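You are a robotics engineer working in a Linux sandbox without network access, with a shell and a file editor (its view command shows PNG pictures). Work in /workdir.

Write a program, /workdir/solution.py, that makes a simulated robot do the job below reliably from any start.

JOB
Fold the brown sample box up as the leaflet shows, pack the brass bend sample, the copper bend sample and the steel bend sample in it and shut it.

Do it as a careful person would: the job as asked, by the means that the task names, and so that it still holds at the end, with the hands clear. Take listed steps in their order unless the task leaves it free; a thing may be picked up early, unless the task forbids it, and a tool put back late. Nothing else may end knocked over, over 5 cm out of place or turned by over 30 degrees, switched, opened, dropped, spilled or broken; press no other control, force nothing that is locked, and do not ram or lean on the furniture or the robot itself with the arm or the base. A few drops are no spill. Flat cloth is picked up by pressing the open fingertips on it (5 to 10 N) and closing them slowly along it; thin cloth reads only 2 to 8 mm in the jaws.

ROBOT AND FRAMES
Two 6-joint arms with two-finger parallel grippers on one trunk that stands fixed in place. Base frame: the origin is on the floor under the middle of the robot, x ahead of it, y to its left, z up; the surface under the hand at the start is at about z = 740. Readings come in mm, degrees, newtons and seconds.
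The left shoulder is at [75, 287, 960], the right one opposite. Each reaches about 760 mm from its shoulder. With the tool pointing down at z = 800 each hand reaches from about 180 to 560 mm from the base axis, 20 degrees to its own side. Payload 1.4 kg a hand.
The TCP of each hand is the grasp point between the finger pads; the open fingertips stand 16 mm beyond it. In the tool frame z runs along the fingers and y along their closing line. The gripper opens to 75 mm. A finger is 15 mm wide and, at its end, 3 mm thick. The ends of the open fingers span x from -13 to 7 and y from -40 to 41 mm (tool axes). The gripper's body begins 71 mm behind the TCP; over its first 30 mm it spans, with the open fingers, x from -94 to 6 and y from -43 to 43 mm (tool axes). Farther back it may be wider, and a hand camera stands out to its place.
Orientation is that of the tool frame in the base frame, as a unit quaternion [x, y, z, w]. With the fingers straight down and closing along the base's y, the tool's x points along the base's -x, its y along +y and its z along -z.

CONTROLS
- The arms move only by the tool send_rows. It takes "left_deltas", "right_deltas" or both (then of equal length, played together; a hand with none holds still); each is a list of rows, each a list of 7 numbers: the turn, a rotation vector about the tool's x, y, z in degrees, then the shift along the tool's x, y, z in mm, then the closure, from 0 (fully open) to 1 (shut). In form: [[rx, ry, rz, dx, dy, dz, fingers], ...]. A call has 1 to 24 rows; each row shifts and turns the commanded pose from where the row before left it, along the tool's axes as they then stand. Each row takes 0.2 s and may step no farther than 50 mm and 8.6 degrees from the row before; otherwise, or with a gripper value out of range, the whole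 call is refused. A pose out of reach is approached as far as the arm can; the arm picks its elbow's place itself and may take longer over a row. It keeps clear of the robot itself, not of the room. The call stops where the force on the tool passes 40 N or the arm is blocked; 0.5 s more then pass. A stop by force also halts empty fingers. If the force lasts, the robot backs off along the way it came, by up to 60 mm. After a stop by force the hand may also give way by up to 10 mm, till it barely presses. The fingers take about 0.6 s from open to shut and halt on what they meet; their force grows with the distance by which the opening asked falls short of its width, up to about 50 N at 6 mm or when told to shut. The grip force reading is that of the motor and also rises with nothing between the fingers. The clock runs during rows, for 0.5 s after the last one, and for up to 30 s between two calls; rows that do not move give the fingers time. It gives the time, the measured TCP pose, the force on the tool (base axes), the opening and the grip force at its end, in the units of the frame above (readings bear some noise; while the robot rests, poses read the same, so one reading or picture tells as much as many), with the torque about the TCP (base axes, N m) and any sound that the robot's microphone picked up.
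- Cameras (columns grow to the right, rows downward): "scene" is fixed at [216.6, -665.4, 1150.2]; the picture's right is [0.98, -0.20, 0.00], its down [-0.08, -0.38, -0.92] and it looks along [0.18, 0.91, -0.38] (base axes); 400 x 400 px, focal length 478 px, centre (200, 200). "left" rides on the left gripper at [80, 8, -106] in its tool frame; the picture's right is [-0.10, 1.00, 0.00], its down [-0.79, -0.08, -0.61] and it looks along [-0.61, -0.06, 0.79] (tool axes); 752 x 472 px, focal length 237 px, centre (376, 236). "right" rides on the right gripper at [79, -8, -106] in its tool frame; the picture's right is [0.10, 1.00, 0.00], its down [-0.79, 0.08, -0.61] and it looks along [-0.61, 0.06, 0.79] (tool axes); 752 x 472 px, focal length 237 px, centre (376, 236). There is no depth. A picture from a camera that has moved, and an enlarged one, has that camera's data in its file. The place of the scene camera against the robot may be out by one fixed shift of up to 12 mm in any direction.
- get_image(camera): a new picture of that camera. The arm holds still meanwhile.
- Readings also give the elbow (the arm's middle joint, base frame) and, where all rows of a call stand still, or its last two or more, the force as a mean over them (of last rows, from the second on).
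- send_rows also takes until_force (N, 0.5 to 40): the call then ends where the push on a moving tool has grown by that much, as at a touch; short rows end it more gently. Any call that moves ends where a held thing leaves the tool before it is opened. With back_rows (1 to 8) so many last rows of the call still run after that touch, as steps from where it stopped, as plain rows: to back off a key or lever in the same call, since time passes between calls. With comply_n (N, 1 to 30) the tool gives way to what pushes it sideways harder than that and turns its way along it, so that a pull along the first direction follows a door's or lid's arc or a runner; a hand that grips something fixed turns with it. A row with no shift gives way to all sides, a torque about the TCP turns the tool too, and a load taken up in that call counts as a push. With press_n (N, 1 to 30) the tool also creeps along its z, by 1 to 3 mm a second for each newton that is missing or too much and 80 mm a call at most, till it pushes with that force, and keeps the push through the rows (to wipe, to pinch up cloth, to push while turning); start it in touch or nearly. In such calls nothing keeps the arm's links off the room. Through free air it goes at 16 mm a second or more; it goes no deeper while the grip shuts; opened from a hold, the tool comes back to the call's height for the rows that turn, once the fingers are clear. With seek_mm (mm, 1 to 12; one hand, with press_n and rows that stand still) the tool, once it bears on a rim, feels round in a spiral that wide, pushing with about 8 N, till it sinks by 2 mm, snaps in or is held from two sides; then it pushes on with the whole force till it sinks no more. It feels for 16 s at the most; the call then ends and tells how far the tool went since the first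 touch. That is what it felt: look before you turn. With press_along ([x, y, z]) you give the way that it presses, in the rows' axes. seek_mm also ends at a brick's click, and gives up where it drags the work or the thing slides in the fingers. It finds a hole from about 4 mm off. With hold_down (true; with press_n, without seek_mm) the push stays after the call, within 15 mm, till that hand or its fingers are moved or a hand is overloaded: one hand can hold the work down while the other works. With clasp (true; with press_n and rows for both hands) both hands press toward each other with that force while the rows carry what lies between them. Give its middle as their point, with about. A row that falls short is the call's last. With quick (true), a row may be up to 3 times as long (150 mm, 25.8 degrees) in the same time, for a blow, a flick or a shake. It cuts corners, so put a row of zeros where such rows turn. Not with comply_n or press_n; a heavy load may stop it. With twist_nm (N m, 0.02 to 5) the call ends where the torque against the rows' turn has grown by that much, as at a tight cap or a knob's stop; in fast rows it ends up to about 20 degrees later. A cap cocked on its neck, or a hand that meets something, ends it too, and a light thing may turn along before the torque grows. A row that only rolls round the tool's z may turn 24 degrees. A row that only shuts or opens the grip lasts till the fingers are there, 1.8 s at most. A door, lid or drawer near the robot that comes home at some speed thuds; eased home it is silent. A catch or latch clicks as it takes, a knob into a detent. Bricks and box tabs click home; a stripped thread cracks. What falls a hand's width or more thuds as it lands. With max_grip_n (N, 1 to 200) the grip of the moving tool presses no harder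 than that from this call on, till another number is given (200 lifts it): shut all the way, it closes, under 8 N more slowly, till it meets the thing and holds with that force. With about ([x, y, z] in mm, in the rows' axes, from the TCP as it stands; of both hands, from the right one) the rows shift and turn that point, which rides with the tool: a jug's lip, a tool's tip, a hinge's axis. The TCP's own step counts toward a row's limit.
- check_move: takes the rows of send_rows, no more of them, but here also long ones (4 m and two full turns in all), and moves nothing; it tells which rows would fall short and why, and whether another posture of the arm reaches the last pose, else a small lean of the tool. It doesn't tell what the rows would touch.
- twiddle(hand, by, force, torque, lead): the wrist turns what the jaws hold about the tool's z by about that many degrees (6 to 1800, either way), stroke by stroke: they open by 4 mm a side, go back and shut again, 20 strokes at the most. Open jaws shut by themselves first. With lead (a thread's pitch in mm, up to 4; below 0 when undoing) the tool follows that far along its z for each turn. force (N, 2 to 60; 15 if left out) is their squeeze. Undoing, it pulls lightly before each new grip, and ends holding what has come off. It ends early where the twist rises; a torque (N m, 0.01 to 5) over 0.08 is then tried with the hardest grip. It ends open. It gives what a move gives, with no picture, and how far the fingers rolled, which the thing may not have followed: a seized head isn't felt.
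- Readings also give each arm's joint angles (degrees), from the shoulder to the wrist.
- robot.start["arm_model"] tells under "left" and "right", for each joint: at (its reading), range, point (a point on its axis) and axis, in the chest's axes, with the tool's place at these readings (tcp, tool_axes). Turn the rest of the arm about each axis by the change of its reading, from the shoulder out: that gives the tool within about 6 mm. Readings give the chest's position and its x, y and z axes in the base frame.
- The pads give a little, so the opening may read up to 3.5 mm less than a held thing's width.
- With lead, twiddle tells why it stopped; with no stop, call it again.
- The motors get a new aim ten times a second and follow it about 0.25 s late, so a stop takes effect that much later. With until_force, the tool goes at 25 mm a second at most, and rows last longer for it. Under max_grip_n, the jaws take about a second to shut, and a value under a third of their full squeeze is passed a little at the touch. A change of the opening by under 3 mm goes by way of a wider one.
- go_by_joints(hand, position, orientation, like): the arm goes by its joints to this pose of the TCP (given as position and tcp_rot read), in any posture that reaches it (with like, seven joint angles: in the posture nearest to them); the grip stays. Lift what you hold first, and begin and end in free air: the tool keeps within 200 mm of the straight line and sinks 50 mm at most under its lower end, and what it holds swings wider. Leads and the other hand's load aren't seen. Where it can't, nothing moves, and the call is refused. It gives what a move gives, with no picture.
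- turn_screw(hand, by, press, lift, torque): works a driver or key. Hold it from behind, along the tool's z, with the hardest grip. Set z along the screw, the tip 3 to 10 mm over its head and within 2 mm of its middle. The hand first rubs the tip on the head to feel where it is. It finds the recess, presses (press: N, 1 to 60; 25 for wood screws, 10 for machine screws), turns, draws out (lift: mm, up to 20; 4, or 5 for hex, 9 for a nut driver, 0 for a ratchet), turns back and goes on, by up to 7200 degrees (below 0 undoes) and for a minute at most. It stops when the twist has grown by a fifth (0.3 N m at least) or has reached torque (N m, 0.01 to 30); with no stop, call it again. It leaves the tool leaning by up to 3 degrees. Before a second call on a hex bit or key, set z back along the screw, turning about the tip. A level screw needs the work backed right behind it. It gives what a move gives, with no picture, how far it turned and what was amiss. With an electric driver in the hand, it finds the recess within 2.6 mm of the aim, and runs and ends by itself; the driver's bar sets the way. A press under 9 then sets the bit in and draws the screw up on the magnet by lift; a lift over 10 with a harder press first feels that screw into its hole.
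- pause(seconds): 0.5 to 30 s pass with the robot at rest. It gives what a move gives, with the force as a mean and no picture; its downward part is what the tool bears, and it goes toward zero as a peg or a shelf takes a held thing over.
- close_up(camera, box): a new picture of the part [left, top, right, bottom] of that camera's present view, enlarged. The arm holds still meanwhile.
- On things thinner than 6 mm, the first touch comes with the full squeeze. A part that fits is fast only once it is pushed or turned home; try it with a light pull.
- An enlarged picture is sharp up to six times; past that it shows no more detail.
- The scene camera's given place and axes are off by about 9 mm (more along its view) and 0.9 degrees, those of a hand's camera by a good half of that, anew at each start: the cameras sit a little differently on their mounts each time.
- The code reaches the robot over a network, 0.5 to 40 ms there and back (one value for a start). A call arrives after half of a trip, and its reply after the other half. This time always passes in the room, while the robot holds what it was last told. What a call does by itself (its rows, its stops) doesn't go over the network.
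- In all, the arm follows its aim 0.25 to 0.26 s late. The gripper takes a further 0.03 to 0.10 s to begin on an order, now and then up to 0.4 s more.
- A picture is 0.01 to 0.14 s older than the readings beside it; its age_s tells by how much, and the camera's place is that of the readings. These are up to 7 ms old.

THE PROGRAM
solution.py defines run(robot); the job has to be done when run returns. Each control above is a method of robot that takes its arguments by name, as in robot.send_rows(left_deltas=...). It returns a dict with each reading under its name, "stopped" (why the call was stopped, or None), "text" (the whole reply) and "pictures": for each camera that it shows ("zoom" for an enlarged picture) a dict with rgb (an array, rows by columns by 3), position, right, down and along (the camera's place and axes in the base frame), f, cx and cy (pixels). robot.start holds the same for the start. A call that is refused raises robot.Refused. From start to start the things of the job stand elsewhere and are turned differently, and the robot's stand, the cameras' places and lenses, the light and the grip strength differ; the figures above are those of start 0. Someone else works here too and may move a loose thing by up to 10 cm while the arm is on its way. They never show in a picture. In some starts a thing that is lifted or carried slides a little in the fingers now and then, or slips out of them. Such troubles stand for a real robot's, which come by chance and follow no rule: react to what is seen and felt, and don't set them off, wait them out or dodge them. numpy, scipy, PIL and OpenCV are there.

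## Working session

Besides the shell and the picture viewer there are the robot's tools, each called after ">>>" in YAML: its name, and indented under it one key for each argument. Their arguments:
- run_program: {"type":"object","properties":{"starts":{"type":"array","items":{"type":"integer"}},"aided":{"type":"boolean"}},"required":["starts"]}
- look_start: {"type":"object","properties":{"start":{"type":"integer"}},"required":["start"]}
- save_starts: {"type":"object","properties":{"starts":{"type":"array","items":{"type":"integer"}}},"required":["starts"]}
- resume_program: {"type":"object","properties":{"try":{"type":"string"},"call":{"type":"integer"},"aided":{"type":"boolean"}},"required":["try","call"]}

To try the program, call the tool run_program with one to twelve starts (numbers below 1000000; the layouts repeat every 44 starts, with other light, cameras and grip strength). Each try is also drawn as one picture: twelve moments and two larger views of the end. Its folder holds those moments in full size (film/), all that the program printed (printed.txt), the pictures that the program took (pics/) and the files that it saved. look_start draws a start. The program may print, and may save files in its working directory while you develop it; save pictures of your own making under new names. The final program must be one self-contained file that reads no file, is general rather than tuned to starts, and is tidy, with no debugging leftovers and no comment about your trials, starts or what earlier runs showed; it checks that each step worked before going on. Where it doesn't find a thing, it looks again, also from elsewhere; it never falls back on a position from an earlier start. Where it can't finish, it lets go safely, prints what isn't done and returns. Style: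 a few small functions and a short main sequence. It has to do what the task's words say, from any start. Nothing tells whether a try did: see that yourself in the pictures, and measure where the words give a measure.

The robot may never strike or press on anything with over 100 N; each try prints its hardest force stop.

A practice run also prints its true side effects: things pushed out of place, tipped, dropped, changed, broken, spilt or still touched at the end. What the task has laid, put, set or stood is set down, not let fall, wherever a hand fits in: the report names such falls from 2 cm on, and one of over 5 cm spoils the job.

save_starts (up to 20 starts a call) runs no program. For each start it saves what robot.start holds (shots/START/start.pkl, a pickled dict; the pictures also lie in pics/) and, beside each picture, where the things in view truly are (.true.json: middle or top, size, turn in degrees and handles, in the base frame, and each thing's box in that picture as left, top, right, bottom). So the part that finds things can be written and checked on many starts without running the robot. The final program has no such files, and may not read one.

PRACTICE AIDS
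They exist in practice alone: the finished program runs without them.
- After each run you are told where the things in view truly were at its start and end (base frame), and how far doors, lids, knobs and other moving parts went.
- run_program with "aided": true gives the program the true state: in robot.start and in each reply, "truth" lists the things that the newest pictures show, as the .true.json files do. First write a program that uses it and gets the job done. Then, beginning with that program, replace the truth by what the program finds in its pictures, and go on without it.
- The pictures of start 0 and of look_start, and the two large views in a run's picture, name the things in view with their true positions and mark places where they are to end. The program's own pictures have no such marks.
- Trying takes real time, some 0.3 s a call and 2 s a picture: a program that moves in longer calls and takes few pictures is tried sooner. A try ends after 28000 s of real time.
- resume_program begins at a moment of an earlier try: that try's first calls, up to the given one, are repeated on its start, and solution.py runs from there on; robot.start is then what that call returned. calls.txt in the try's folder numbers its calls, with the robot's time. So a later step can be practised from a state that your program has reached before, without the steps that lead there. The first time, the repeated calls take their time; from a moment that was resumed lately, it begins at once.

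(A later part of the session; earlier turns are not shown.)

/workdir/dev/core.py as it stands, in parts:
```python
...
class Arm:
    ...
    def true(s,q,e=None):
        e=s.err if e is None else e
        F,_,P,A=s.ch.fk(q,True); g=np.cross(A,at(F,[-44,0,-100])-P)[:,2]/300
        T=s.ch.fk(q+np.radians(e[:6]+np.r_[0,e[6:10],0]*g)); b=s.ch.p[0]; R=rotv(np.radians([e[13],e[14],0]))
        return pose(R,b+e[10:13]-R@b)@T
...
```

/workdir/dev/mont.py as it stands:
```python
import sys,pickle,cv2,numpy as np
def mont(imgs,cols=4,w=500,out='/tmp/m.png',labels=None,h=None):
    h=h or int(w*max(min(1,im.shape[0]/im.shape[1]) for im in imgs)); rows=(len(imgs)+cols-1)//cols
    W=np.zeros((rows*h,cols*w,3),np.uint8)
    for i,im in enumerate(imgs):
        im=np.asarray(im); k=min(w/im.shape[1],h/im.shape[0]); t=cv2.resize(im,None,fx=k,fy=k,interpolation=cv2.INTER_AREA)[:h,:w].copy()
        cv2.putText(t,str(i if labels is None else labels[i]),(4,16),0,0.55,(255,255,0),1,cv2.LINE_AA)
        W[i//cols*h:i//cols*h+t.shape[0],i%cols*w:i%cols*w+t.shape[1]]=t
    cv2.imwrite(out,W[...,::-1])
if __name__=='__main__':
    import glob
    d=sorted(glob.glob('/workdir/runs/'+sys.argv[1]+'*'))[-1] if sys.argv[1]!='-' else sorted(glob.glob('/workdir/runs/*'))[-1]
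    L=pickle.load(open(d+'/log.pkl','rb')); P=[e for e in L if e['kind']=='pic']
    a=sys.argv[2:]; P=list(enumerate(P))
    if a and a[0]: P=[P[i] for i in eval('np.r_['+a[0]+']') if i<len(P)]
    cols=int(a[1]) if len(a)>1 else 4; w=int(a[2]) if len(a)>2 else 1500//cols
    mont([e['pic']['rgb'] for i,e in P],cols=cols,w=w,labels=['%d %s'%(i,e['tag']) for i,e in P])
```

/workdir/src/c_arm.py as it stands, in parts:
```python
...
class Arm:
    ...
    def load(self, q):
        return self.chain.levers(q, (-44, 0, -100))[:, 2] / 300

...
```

```bash
cd /workdir; cat dev/hooks.py dev/mock2.py dev/x6.py dev/x7.py dev/x8.py dev/x9.py dev/pm.py dev/reach2.py dev/top.py dev/t_col.py; for r in 059 065; do echo == $r; sed -n '/^def job/,$p' runs/${r}_start13/solution.py; done
```

```text
# ================================================================ development only
import pickle, time
np.set_printoptions(precision=1, suppress=True, linewidth=220)
TRUE = {'near': 'left', 'far': 'right'}
def true_name(n): return 'brown sample box ' + {'tuck': 'lid flap', 'near wing': 'left lid wing', 'far wing': 'right lid wing'}.get(n, ' '.join(TRUE.get(w, w) for w in n.split()))
class Spy:
    def __init__(s, robot):
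        s.r, s.start, s.Refused, s.calls, s.log, s.rig, s.last, s.truth = robot, robot.start, robot.Refused, 0, [], None, robot.start, {}
        s.truth.update({t['name']: t for t in robot.start.get('truth') or []})
    def __getattr__(s, n):
        def call(**k):
            r = getattr(s.r, n)(**k); s.calls += 1
            if n == 'check_move': return r
            s.truth.update({t['name']: t for t in r.get('truth') or []})
            e = dict(kind=n, call=s.calls, state=s.rig.state.copy(), opt={a: b for a, b in k.items() if 'deltas' not in a}, true={a: s.truth[true_name(a)]['now'] for a in NAMES[1:] if true_name(a) in s.truth}, tbox=s.truth.get('brown sample box'))
            if n in ('get_image', 'close_up'):
                p = dict(list(r['pictures'].values())[0]); p['rgb'] = cv2.imencode('.jpg', p['rgb'], [cv2.IMWRITE_JPEG_QUALITY, 96, cv2.IMWRITE_JPEG_SAMPLING_FACTOR, 0x111111])[1]; e['pic'] = p; e['cov'] = s.rig.cov.astype(np.float32)
            else:
                s.last = r
                odd = [l[:110] for l in r['text'].split('\n') if re.search('click|thud|sound|hear|stopped in|reach', l)]
                if odd: print('!!', r['clock'], *odd)
            e['r'] = {a: v for a, v in s.last.items() if a not in ('pictures', 'text', 'truth', 'arm_model')}
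            e['arms'] = {h.name: dict(goal=h.goal, point=h.point, push=h.push, ordered=h.ordered, opening=h.opening) for h in (s.rig.left, s.rig.right)}
            s.log.append(e); return r
        return call
    def now(s, n): return s.truth.get(true_name(n), {}).get('now', np.nan)
def ab(n): return ''.join(w[0] for w in n.split()).upper() + ('g' if 'wing' in n else '')
SHOWN = {}
def angles(rig, least=1.5):
    new = {n: rig.robot.now(n) for n in NAMES[1:] if abs(rig.robot.now(n) - SHOWN.get(n, 0)) > least}; SHOWN.update(new)
    return ' '.join('%s=%.0f' % (ab(n), a) for n, a in new.items())
LINE = []
def note(what, rig, arm, name, tag):
    z = (inv(rig.box) @ arm.pose)[:3, 2]
    if tag == 'land': LINE[:] = ['%.0f %s %.0f' % (rig.robot.last['clock'], name, rig.robot.now(name))]
    elif tag == 'end':
        print(*LINE, '-> %.0f (seen %.0f)' % (rig.robot.now(name), rig.angle(name)), rig.state[PLACE].round().astype(int))
    else: LINE.append('g%.0f/%.0fN:%.0f' % (arm.gap, arm.grip, rig.robot.now(name)))
_fit_box = fit_box
def fit_box(rig, eye, picture, *a, **k):
    before = (inv(rig.box) @ eye.pose)[:3, 3] if hasattr(eye, 'pose') else 0
    r = _fit_box(rig, eye, picture, *a, **k)
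    if hasattr(eye, 'pose') and (VERBOSE or r[0] < 3 * r[1] + 20): print('  look', eye.name, r, (inv(rig.box) @ eye.pose)[:3, 3] - before, rig.state[PLACE])
    return r
VERBOSE = False
def ckpt(rig, name):
    spy = rig.robot; rig.robot = None; pickle.dump((rig, spy.calls, spy.truth), open(name + '.ck', 'wb')) if False else None
    d = {k: (v if k not in ('left', 'right', 'scene') else None) for k, v in vars(rig).items()}
    arms = {h.name: {k: v for k, v in vars(h).items() if k not in ('chain', 'state')} for h in (rig.left, rig.right)}
    start = {k: v for k, v in (rig.first if hasattr(rig, 'first') else spy.start).items()}
    d.pop('first', None); pickle.dump((d, arms, spy.calls, spy.truth, start), open(name + '.ck', 'wb')); rig.robot = spy; print('CKPT', name, spy.calls)
def begin(robot, path=None):
    spy = Spy(robot)
    if path:
        d, arms, spy.calls, spy.truth, start = pickle.load(open('/workdir/runs/' + path + '.ck', 'rb')); spy.start = start
    rig = Rig(spy); spy.rig = rig; rig.first = spy.start
    if path:
        rig.state[:] = d.pop('state'); vars(rig).update({k: v for k, v in d.items() if v is not None})
        for h in (rig.left, rig.right): vars(h).update(arms[h.name])
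    return rig
def guarded(rig, f):
    import traceback
    try: f(rig)
    except (Trouble, AssertionError) as e: print('TROUBLE', rig.robot.last['clock'], e, traceback.format_exc().split('\n')[3::2][-6:-2] and [l.strip().split(', ', 1)[-1] for l in traceback.format_exc().split('\n') if l.strip().startswith('File')][1:4])
    finally: pickle.dump(dict(log=rig.robot.log, start=rig.first), open('log.pkl', 'wb'))
def rep(rig, arm, tag=''):
    print('%.0f' % rig.robot.last['clock'], tag, arm.name[0], '%.0f,%.0f,%.0f' % tuple(rig.where(arm)), 'F%.0f,%.0f,%.0f' % tuple(-(np.array(rig.robot.last[arm.name + '_ft_force']) @ rig.box[:3, :3])), 'g%.0f/%.0f' % (arm.gap, arm.grip), angles(rig))
def peek(rig, half=150, c=(0, 0, 30)):
    p = rig.scene.picture; X = at(inv(p.given) @ rig.box, c); x = p.pixels(X); k = half * p.f / X[2]
    rig.picture(rig.scene, [int(np.clip(v, 0, 400)) for v in (x[0] - k, x[1] - k, x[0] + k, x[1] + k)])
import sys,pickle,json,numpy as np,os
os.chdir('/tmp')
G={}; exec(open('/workdir/solution.py').read(),G); globals().update({k:v for k,v in G.items() if not k.startswith('__')})
s=sys.argv[1]; st=pickle.load(open(f'/workdir/shots/{s}/start.pkl','rb'))
SPH=np.load('/workdir/dev/spheres.npy'); WORST={}
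def watch(m):
    import traceback
    fn='>'.join([f.name for f in traceback.extract_stack() if f.name not in('<module>','run','guarded','job','call','send','play','go','send_rows','watch','land','press','lift')])
    a=at(m.T['left'],SPH[:,:3]); b=at(m.T['right'],SPH[:,:3]*(1,-1,1))
    vals={'arms':(np.linalg.norm(a[:,None]-b,axis=2)-SPH[:,3][:,None]-SPH[:,3]).min()}
    for h,sg in(('left',1),('right',-1)):
        c=at(m.T[h],(80,8*sg,-106)); t=at(m.T[h],[(0,y*(m.r[h+'_finger_gap']/2+3),16) for y in(1,-1)])
        vals['body '+h]=min(max(c[0]-197,c[2]-872),max(t[:,0].min()-175,t[:,2].min()-855))
        q=np.array(m.r[h+'_joint angles'])[JOINTS]; lim=np.degrees(m.ch[h].limits); g=np.minimum(q-lim[:,0],lim[:,1]-q); g[2]=min(g[2],167-q[2]); vals['J%d '%(g.argmin()+1)+h]=g.min()*3
    for k,v in vals.items():
        if v<20: WORST[fn+' '+k]=min(WORST.get(fn+' '+k,99),round(v/(3 if k[0]=='J' else 1)))
class M:
    Refused=Exception
    def __init__(s): s.start=st; s.r={k:(v if k!='text' else '') for k,v in st.items() if k in('stopped','clock','text') or k.startswith(('left_','right_'))}; s.ch={h:Chain(st['arm_model'][h],vec(0,0,960)) for h in('left','right')}; s.T={h:pose(Rotation.from_quat(st[h+'_tcp_rot']).as_matrix(),st[h+'_position']) for h in s.ch}
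    def check_move(s,**k): return dict(text='ok')
    def send_rows(s,**k):
        for n in range(max(len(v) for a,v in k.items() if 'deltas' in a)):
          watch(s)
          for h in s.ch:
            for row in k.get(h+'_deltas',[])[n:n+1]:
                s.T[h]=s.T[h]@pose(rotv(np.radians(row[:3])),row[3:6]); a=np.array(s.r[h+'_joint angles'],float)
                q,e=s.ch[h].inverse(s.T[h],np.radians(a[JOINTS])); a[JOINTS]=np.degrees(q); s.r[h+'_joint angles']=a
                s.r[h+'_position']=s.T[h][:3,3]; s.r[h+'_tcp_rot']=Rotation.from_matrix(s.T[h][:3,:3]).as_quat(); s.r[h+'_finger_gap']=75*(1-row[6]); s.r[h+'_gripper_force']=5
        s.r['clock']+=.5+.2*max(len(v) for n,v in k.items() if 'deltas' in n); return dict(s.r)
    def pause(s,seconds): return dict(s.r)
def look(rig,arm,goal=None,ranges=None):
    if goal is not None: rig.go(arm,goal,hold=2)
    for n,(a,m,b) in (ranges or {}).items(): rig.expect(n,max(m,15) if n=="back wall" else min(m*1.6+5,55 if n=="tuck" else 92),1)
G['look']=look
for n in('fit_fingertips','peek'): G[n]=lambda *a,**k:None
Rig.picture=Rig.settle=lambda *a,**k:None
G['rep']=G['note']=lambda *a,**k:None
_begin=G['begin']
def begin(robot,*a):
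    rig=_begin(robot,*a)
    for h in(rig.left,rig.right):
        m.T[h.name]=h.ordered.copy(); q=np.zeros(7); q[JOINTS]=np.degrees(h.q); m.r[h.name+'_joint angles']=q; m.ch[h.name]=h.chain
        m.r[h.name+'_position']=h.reading[:3,3]; m.r[h.name+'_tcp_rot']=Rotation.from_matrix(h.reading[:3,:3]).as_quat(); m.r[h.name+'_finger_gap']=h.gap
    return rig
G['begin']=begin
m=M(); run(m); print('time',m.r['clock']); [print(k,v) for k,v in WORST.items()]
def job(rig):
    L, R = rig.left, rig.right
    park(rig, R); release(rig, L)
    straddle(rig, L, 'near side')
    rig.loosen(3, 2)
    look(rig, R, rig.tool((-30, -150, 100), 0, -10, -10), {'front wall': (5, 30, 50)}); print(rig.state[PLACE])
    raise_front(rig, R)
    regrip(rig, L, 6, 3, max_grip_n=10); rep(rig, L, 'stood'); ckpt(rig, 'stood')
    level_front(rig, R); rig.picture(L); ckpt(rig, 'level')
    regrip(rig, L, 52); rig.lift(L, 75); rep(rig, L, 'off'); rig.picture(L)
    straddle(rig, L, 'far side'); regrip(rig, L, 6, 3, max_grip_n=10); rep(rig, L, 'stood'); rig.picture(L); ckpt(rig, 'both')
    lock_front(rig, R); park(rig, R); regrip(rig, L, 52); rig.lift(L, 75); rep(rig, L, 'off'); park(rig, L); peek(rig)
    ckpt(rig, 'rolled')
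def run(robot): guarded(begin(robot, '053_start13/scooped'), job)
import re
def ask(robot, paths):
    call = {}
    for arm, poses in paths.items():
        T, rows = arm.reading, []
        for G in poses:
            S = inv(T) @ G; rows.append(np.r_[np.degrees(logr(S[:3, :3])), S[:3, 3], 1.0].tolist()); T = G
        call[arm.name + '_deltas'] = rows
    return robot.check_move(**call)['text']
def run(robot):
    rig = Rig(robot); L, R = rig.left, rig.right
    park(rig, L); park(rig, R); rig.state[PLACE] = 0; rng = np.random.default_rng(0); out = []
    t0 = time.time()
    for n in range(160):
        arm = (L, R)[n % 2]; s = 1 if arm is L else -1
        yaw = rng.choice([0, 0, -90 * s]); roll = rng.uniform(-25, 25) if yaw else s * rng.uniform(0, 50); pitch = rng.uniform(-40, 5)
        y, z = rng.uniform(-100, 150) + (120 if arm is L else 0), rng.uniform(-60, 80)
        P = [rig.tool((400, y, 120), yaw, roll, pitch)] + [rig.tool((x, y, z), yaw, roll, pitch) for x in np.linspace(380, 160, 23)]
        out.append((arm.name, P, ask(robot, {arm: P})))
    print(time.time() - t0); pickle.dump(out, open('body.pkl', 'wb')); out = []
    for arm in (L, R): arm.opening = 0
    rig.play({L: [L.goal] * 4, R: [R.goal] * 4})
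    for n in range(300):
        def ori(s):
            yaw = rng.choice([0, 0, -90 * s]); return (yaw, rng.uniform(-20, 20), rng.uniform(-35, 10)) if yaw else (0, s * rng.uniform(-10, 45), rng.uniform(-30, 5))
        a, b = ori(1), ori(-1); x, z = 400 + rng.uniform(-90, 50), 40 + rng.uniform(-40, 60)
        PR = [rig.tool((390, 10, 40), *b)] * 24
        PL = [rig.tool((x, 330, z), *a)] + [rig.tool((x, y, z), *a) for y in np.linspace(250, -14, 23)]
        out.append((PL, PR[0], ask(robot, {L: PL, R: PR})))
    print(time.time() - t0); pickle.dump(out, open('arms.pkl', 'wb'))
def job(rig):
    L, R = rig.left, rig.right
    for n in ('far wing',):
        look_at_flap(rig, L, n, (0, 15, 40))
        for k in range(4):
            curl(rig, L, n, 182)
            if rig.robot.now(n) > 85: break
        assert rig.robot.now(n) > 85
    park(rig, L); rig.loosen(4, 2); look(rig, R, rig.tool((-20, -110, 100), 0, -10, -10)); grip_front(rig, R); move_tray(rig, R, vec(390, 20, 0)); rig.press(R, (0, 0, -6)); ckpt(rig, 'flaps')
    look(rig, L, rig.tool((-30, 250, 110), 0, 0, 0)); print(rig.state[PLACE])
    lift_lid(rig, L); L.opening = 75; look(rig, L, rig.tool((-60, 230, 200), 0, 0, 10), {'back wall': (10, 25, 45)}); print(rig.angle('back wall')); ckpt(rig, 'lifted')
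    shut_lid(rig, L, R); park(rig, L); peek(rig); rig.robot.pause(seconds=5); peek(rig)
def run(robot): guarded(begin(robot, '061_start13/flaps'), job)
def job(rig):
    L, R = rig.left, rig.right
    angles(rig)
    guide_tuck(rig, L, R); park(rig, L); park(rig, R); peek(rig); rig.robot.pause(seconds=20); rep(rig, L)
def run(robot): guarded(begin(robot, '066_start13/over'), job)
# usage: pm.py RUN [indices] [cols] [overlay]  -> /tmp/m.png
import sys,glob,pickle
for f in sorted(glob.glob('/workdir/src/[a-d]_*.py')): exec(open(f).read())
sys.path.insert(0,'/workdir/dev'); from mont import mont
def load(tag):
    d=sorted(glob.glob('/workdir/runs/'+('' if tag=='-' else tag)+'*'))[-1]
    D=pickle.load(open(d+'/log.pkl','rb')); return D['start'],D['log']
def pic(e):
    p=dict(e['pic']); p['rgb']=cv2.imdecode(p['rgb'],1); return p
def restore(start,e):
    class Rb: pass
    Rb.start=start; rig=Rig(Rb); rig.state[:]=e['state']
    if 'cov' in e: rig.cov=e['cov'].astype(float)
    for h in(rig.left,rig.right): h.take(e['r'])
    return rig
def overlay(rig,eye,P,im,k=2):
    im=cv2.resize(im,None,fx=k,fy=k,interpolation=cv2.INTER_CUBIC)
    poses=seen_from(eye,rig.state)@folded(rig.state[ANGLES])
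    for T,pn in zip(poses,PANELS.values()):
        X=at(T,np.c_[np.array(pn[3],float),np.full(len(pn[3]),1.5)])
        if (X[:,2]>10).all(): cv2.polylines(im,[np.round((P.pixels(X)+.5)*k*8).astype(np.int32)],True,(255,0,255),1,cv2.LINE_AA,3)
    return im
if __name__=='__main__':
    start,L=load(sys.argv[1]); I=[i for i,e in enumerate(L) if 'pic' in e]; a=sys.argv[2:]
    N=list(range(len(I)))
    if a and a[0]: N=[N[i] for i in eval('np.r_['+a[0]+']') if -len(N)<=i<len(N)]
    cols=int(a[1]) if len(a)>1 else 3; ims=[]
    for n in N:
        e=L[I[n]]; p=pic(e); im=p['rgb']
        if len(a)>2 and e['opt']['camera']!='scene':
            nx=dict(e); nx['state']=L[min(I[n]+1,len(L)-1)]['state']; rig=restore(start,nx); im=overlay(rig,getattr(rig,e['opt']['camera']),Picture(p),im)
        ims.append(im)
    mont(ims,cols=cols,w=1500//cols,labels=['%d %s %.0f'%(n,L[I[n]]['opt']['camera'],L[I[n]]['r']['clock']) for n in N])
import pickle,sys,glob
for f in sorted(glob.glob('/workdir/src/[a-y]_*.py')): exec(open(f).read())
class Rb: start=pickle.load(open('/workdir/shots/13/start.pkl','rb'))
rig=Rig(Rb); L,R=rig.left,rig.right
def margin(h,T):
    best=(-99,'x')
    for q6 in(0,-90,90):
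        q,e=h.chain.inverse(T,np.radians([0,40,90,40,90,q6])); q,e=h.chain.inverse(T,q)
        m=np.degrees(np.minimum(q-h.chain.limits[:,0],h.chain.limits[:,1]-q)); m[2]=min(m[2],167-np.degrees(q[2]))
        best=max(best,(m.min() if e<1 else -e,str(m.argmin()+1)))
    return best
def study(items,xs=(360,395,430),ys=(100,175,250),yaw=0):
    for name,h,*a in items:
        out=[]
        for x in xs:
            for y in ys: rig.state[PLACE]=(x,y,yaw); m,j=margin(h,rig.tool(*a)); out.append('%4.0f:%s'%(m,j))
            out.append('|')
        print('%-16s'%name,h.name[0],' '.join(out))
import sys,pickle,json,numpy as np,cv2
exec(open('/workdir/dev/kin.py').read()); exec(open('/workdir/dev/vis0.py').read()); exec(open('/workdir/dev/mont.py').read().split("if __name__")[0])
def top(p,x0=50,x1=800,y0=-450,y1=550,k=2.,z=741):
    X,Y=np.meshgrid(np.arange(x1,x0,-k),np.arange(y1,y0,-k),indexing='ij'); x,c=proj(p,inv(camT(p)),np.stack([X,Y,X*0+z],-1))
    x=x.astype(np.float32); x[c[...,2]<10]=-9
    return cv2.remap(p['rgb'],x[...,0],x[...,1],cv2.INTER_LINEAR)
if __name__=='__main__':
    I=[];S=[int(a) for a in sys.argv[1:]]
    for s in S:
        st=pickle.load(open(f'/workdir/shots/{s}/start.pkl','rb')); o=None
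        for c in('left','right','scene'):
            t=top(st['pictures'][c]); bad=t.max(2)<45
            if o is None: o=t
            else: m=(o.max(2)<45)&~bad; o[m]=t[m]
        for x in range(100,800,100): cv2.line(o,(0,(800-x)//2),(8,(800-x)//2),(255,255,0))
        for y in range(-400,501,100): cv2.line(o,((550-y)//2,375),((550-y)//2,367 if y else 355),(255,255,0))
        I.append(o)
    mont(I,cols=min(4,len(S)),w=400 if len(S)>3 else 500,labels=S)
import pickle,sys,glob,json
for f in sorted(glob.glob('/workdir/src/[a-y]_*.py')): exec(open(f).read())
SEC={'brass':[(-16,19),(-16,0),(16,0),(16,19)],'copper':[(-25,1),(-12,1),(-12,19),(12,19),(12,1),(25,1)],'steel':[(-7,19),(-18,19),(-18,0),(18,0),(18,19),(7,19)]}
H={k:np.zeros((300,400),np.float32) for k in list(SEC)+['rest']}
for s in range(20):
    class Rb: start=pickle.load(open(f'/workdir/shots/{s}/start.pkl','rb'))
    for cam in('left','right'):
        P=Picture(Rb.start['pictures'][cam]); T={t['name']:t for t in json.load(open(glob.glob(f'/workdir/shots/{s}/pics/*{cam}.true.json')[0]))['things']}
        for n in SEC:
            t=T.get(n+' bend sample')
            if not t: continue
            b=np.array(t['box']).astype(int); c=P.rgb[max(b[1],0):b[3],max(b[0],0):b[2]].reshape(-1,3); c=c[c.max(1)>45]
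            if len(c)<600: continue
            np.add.at(H[n],(np.clip(c[:,2]/c[:,1]*200,0,299).astype(int),np.clip((c[:,0]/c[:,1]-.5)*160,0,399).astype(int)),1)
        c=P.rgb[:200:2,::2].reshape(-1,3); c=c[c.max(1)>45]; np.add.at(H['rest'],(np.clip(c[:,2]/c[:,1]*200,0,299).astype(int),np.clip((c[:,0]/c[:,1]-.5)*160,0,399).astype(int)),.02)
ims=[]
for k,h in H.items():
    im=cv2.applyColorMap(np.clip(np.log1p(cv2.GaussianBlur(h,(0,0),1.2)*4)*55,0,255).astype(np.uint8),cv2.COLORMAP_INFERNO)
    for r in np.arange(.5,3,.25): cv2.line(im,(int((r-.5)*160),0),(int((r-.5)*160),299),(90,90,90)); cv2.putText(im,'%.2g'%r,(int((r-.5)*160),295),0,.35,(255,255,255))
    for r in np.arange(0,1.5,.25): cv2.line(im,(0,int(r*200)),(399,int(r*200)),(90,90,90)); cv2.putText(im,'%.2f'%r,(365,int(r*200)+10),0,.35,(255,255,255))
    ims.append(im)
cv2.imwrite('/tmp/m.png',np.hstack(ims))
== 059
def job(rig):
    L, R = rig.left, rig.right
    lock_front(rig, R); let_go(rig, R); park(rig, R); regrip(rig, L, 52); rig.lift(L, 75); L.opening = 75
    for n in ('near side', 'far side', 'near front ear', 'far front ear', 'front wall', 'wall top', 'inner wall'): rig.expect(n, 89.5, 1)
    rig.loosen(8, 4); look(rig, L, rig.tool((0, 60, 110), -90, 0, 10)); print(rig.state[PLACE]); park(rig, L)
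    grip_front(rig, R); rock(rig, R, 13); set_opening(rig, R, 35); rock(rig, R, -13); set_opening(rig, R, 0); rep(rig, R, 'held')
    rig.loosen(4, 2); look(rig, L, rig.tool((0, 220, 110), -90, 0, -15)); print(rig.state[PLACE]); ckpt(rig, 'rolled')
    for n in ('near back ear', 'far back ear'):
        fold_ear(rig, L, n, 185); rep(rig, L, 'off'); rig.expect(n, 88, 4)
    L.opening = 75; rig.go(L, rig.tool((0, 220, 110), -90, 0, -15))
    move_tray(rig, R, vec(385, 0, 0)); let_go(rig, R); look(rig, L, rig.tool((-30, 180, 110), -90)); print(rig.state[PLACE]); ckpt(rig, 'pulled')
    park(rig, L); hold(rig, R, (0, 165))
    for n in ('near wing', 'far wing', 'tuck'):
        sweep(rig, L, R, n); rig.expect(n, 90, 4); rep(rig, L, 'off')
    park(rig, L); release(rig, R); ckpt(rig, 'flaps'); peek(rig, 220, (0, 100, 30))
def run(robot): guarded(begin(robot, '056_start13/both'), job)
== 065
def job(rig):
    L, R = rig.left, rig.right
    park(rig, R)
    for n in ('near wing', 'far wing', 'tuck'):
        look_at_flap(rig, L, n, (0, 15, 40))
        for k in range(6):
            curl(rig, L, n, 182 if 'wing' in n else 110)
            if rig.angle(n) > (85 if 'wing' in n else 45): break
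    rig.loosen(4, 2); R.opening = 75; look(rig, R, rig.tool((-20, -110, 100), 0, -10, -10)); grip_front(rig, R); move_tray(rig, R, vec(390, 20, 0)); rig.press(R, (0, 0, -6))
    look(rig, L, rig.tool((-30, 250, 110), 0, 0, 0)); print(rig.state[PLACE]); ckpt(rig, 'flaps')
    lift_lid(rig, L); L.opening = 75; look(rig, L, rig.tool((-60, 230, 200), 0, 0, 10), {'back wall': (10, 20, 45)}); print(rig.angle('back wall'), rig.angle('tuck')); rep(rig, L)
    let_go(rig, R, 45); R.opening = 75; rig.loosen(3, 2); look(rig, R, rig.tool((-20, -110, 100), 0, -10, -10)); print(rig.state[PLACE], rig.robot.truth['brown sample box']['centre']); ckpt(rig, 'lifted')
    shut_lid(rig, L, R); park(rig, L); park(rig, R); peek(rig); rig.robot.pause(seconds=5); rep(rig, L)
def run(robot): guarded(begin(robot, '059_start13/pulled'), job)
```

View /workdir/start0/pics/000_scene.png

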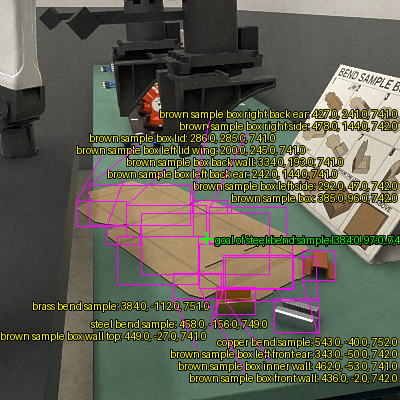

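View /workdir/start0/pics/000_right.png

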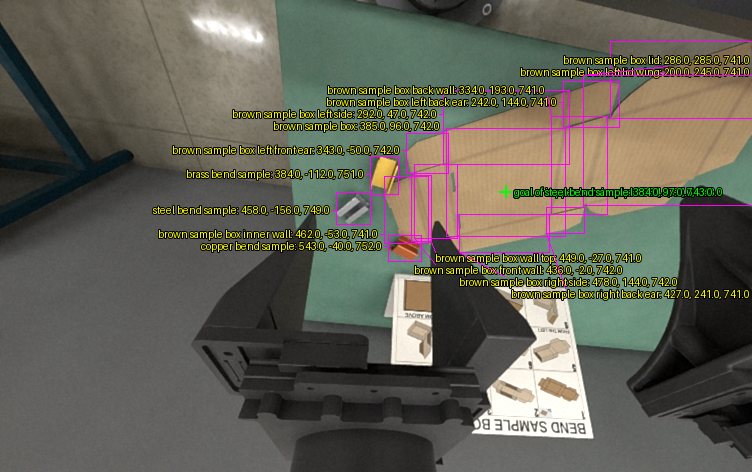

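```bash
cd /workdir; python3 dev/top.py 0 1 2 3 4 5 6 7 8 9 10 11 12 13 14 15 16 17 18 19; python3 - <<'E'
import json,glob
for s in range(20):
    T={}
    for f in glob.glob(f'/workdir/shots/{s}/pics/*.true.json'):
        for t in json.load(open(f))['things']: T[t['name']]=t
    if s==0: print([ (k,{a:b for a,b in v.items() if a!='name'}) for k,v in T.items() if 'sample box ' not in k])
    print(s,*['%s(%d,%d,%d)'%(k[:3],*(v.get('centre') or v.get('top'))[:2],v.get('yaw',v.get('turn',0))) for k,v in T.items() if 'sample box ' not in k and 'goal' not in k])
E
```

```text
[('brown sample box', {'centre': [385.0, 96.0, 742.0], 'size': [158.0, 168.0, 3.0], 'yaw': 28.0, 'tilt': 0, 'foot_top_z': [740.0, 743.0], 'box': [326, 130, 454, 244]}), ('brass bend sample', {'centre': [384.0, -112.0, 751.0], 'size': [50.0, 32.0, 19.0], 'yaw': -7.0, 'tilt': 3, 'foot_top_z': [740.0, 762.0], 'box': [263, 193, 290, 223]}), ('copper bend sample', {'centre': [543.0, -40.0, 752.0], 'size': [50.0, 50.0, 19.0], 'yaw': -115.0, 'tilt': 5, 'foot_top_z': [740.0, 763.0], 'box': [322, 253, 349, 274]}), ('steel bend sample', {'centre': [458.0, -156.0, 749.0], 'size': [50.0, 36.0, 19.0], 'yaw': 141.0, 'tilt': 0, 'foot_top_z': [740.0, 759.0], 'box': [256, 226, 284, 254]})]
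0 bro(385,96,28) bra(384,-112,-7) cop(543,-40,-115) ste(458,-156,141)
1 bro(368,141,-18) bra(394,-108,69) cop(444,-214,174) ste(549,-111,128)
2 bro(380,-23,35) bra(658,-166,-63) cop(608,-285,27) ste(381,-221,-172)
3 bro(336,87,22) bra(468,-285,-171) cop(278,-209,-46) ste(255,-308,-121)
4 bro(285,48,-21) bra(369,-170,164) cop(345,-264,140) ste(470,-199,-103)
5 bro(444,33,13) bra(360,-202,135) cop(257,-78,151) ste(597,-170,-6)
6 bro(404,216,-6) bra(473,-89,19) cop(298,-146,78) ste(482,-206,-179)
7 bro(449,138,22) bra(455,-259,77) cop(550,-139,-167) ste(442,-149,-131)
8 bro(378,143,-9) bra(462,-121,-149) cop(438,-255,-148) ste(293,-233,76)
9 bro(310,189,-2) bra(350,-127,131) cop(329,-218,-175) ste(446,-138,-102)
10 bro(415,276,-7) bra(592,27,-100) cop(459,-43,-160) ste(627,-51,-106)
11 bro(323,50,-12) bra(385,-201,-130) cop(308,-187,112) ste(476,-133,-39)
12 bro(489,232,7) bra(513,-93,-150) cop(425,-90,-131) ste(662,-54,-149)
13 bro(410,108,-9) bra(328,-221,119) cop(410,-242,131) ste(470,-155,-16)
14 bro(314,127,-2) bra(486,-174,-105) cop(374,-186,-16) ste(502,-55,69)
15 bro(447,9,-4) bra(391,-248,61) cop(396,-131,-81) ste(257,-196,49)
16 bro(503,272,12) bra(364,7,12) cop(494,-77,-78) ste(399,-71,-86)
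17 bro(286,229,-9) bra(438,-103,-159) cop(211,-69,-111) ste(340,-74,4)
18 bro(521,148,11) bra(419,-74,178) cop(507,-75,147) ste(727,-99,60)
19 bro(422,109,60) bra(483,-129,-67) cop(587,-200,-133) ste(398,-204,139)
```

View /tmp/m.png

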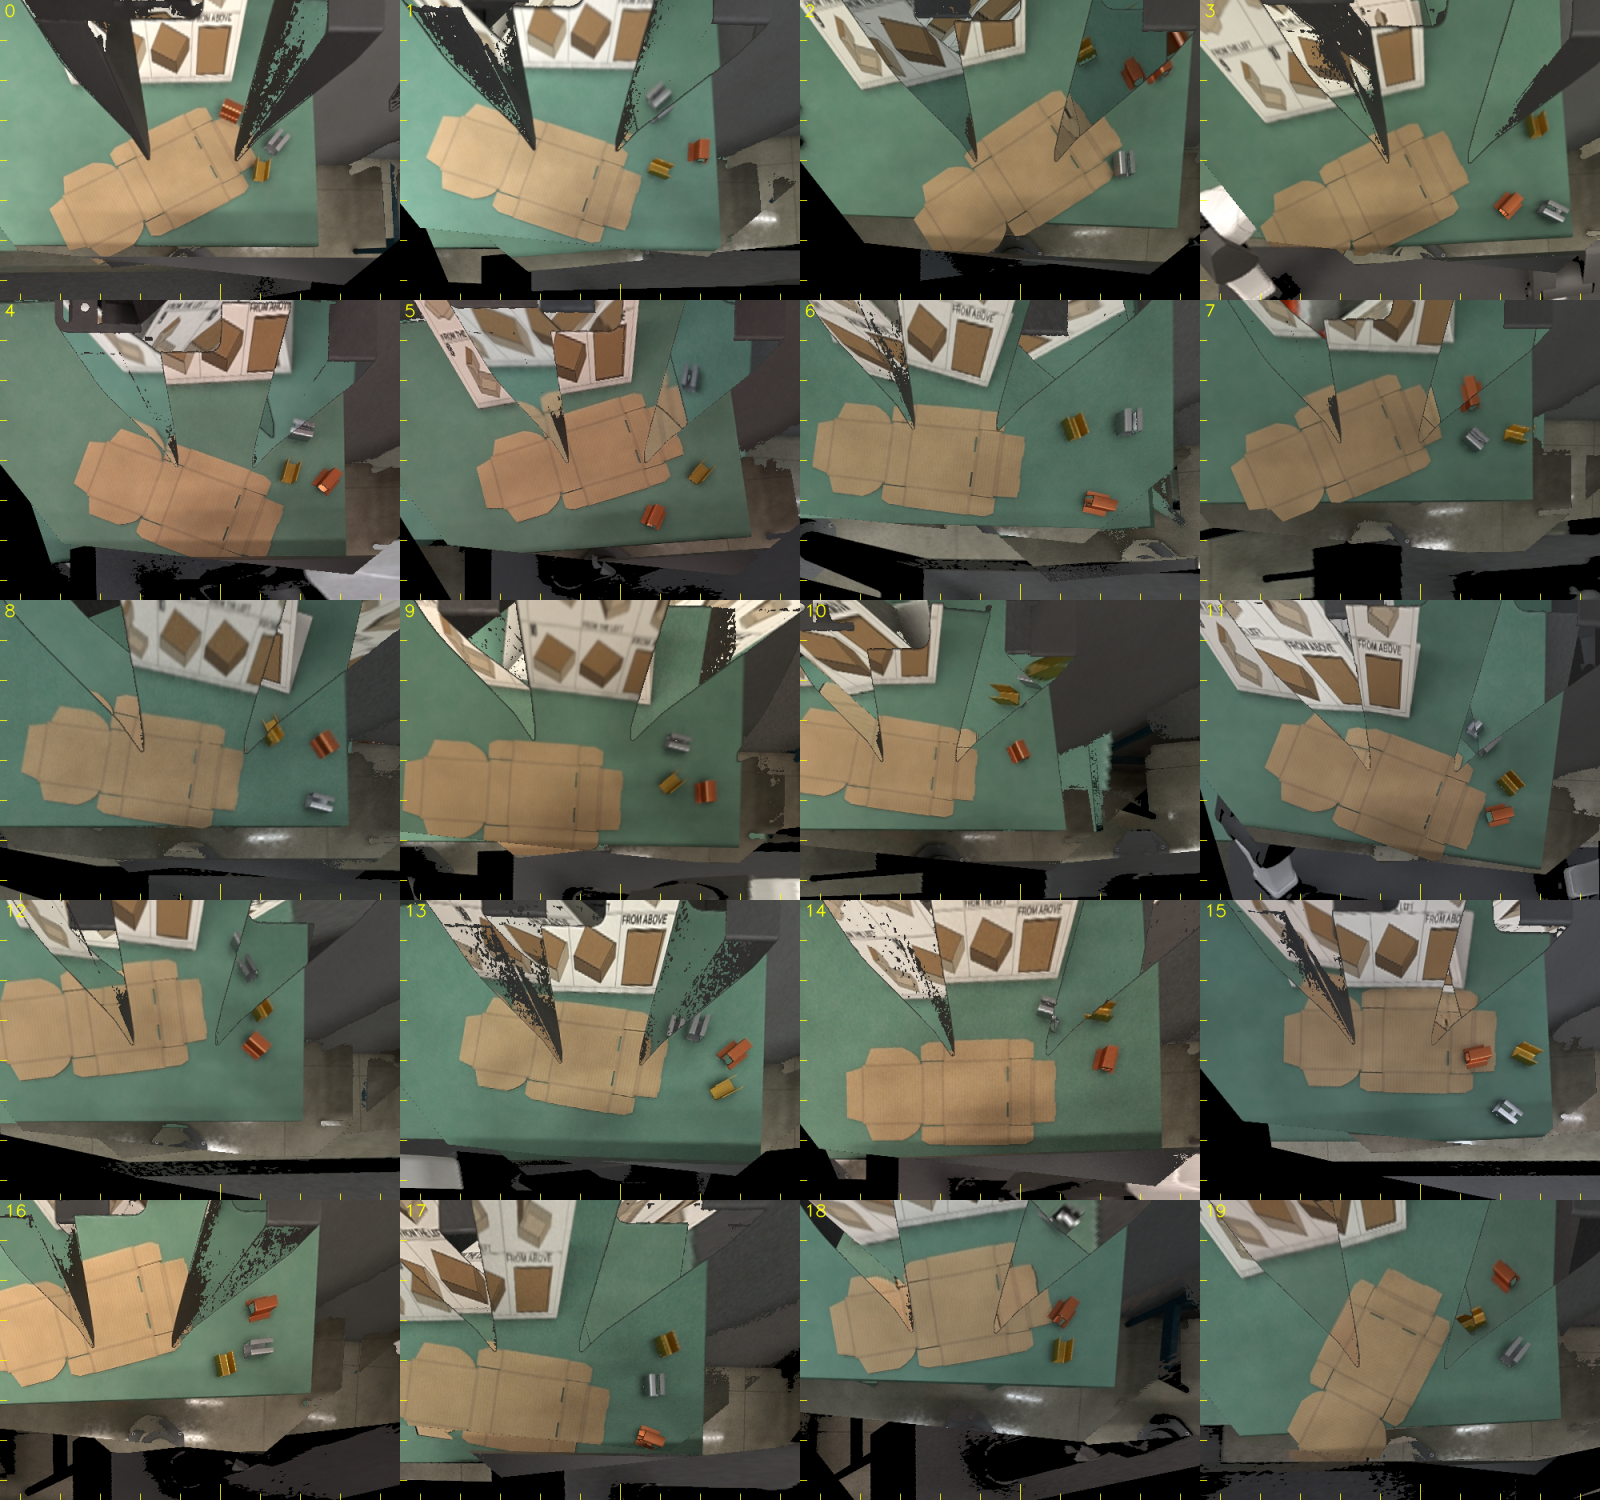

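```bash
cd /workdir; sed -i "s/if not t: continue/if not t or 'box' not in t: continue/" dev/t_col.py; python3 dev/t_col.py
```

```text
(no output)
```

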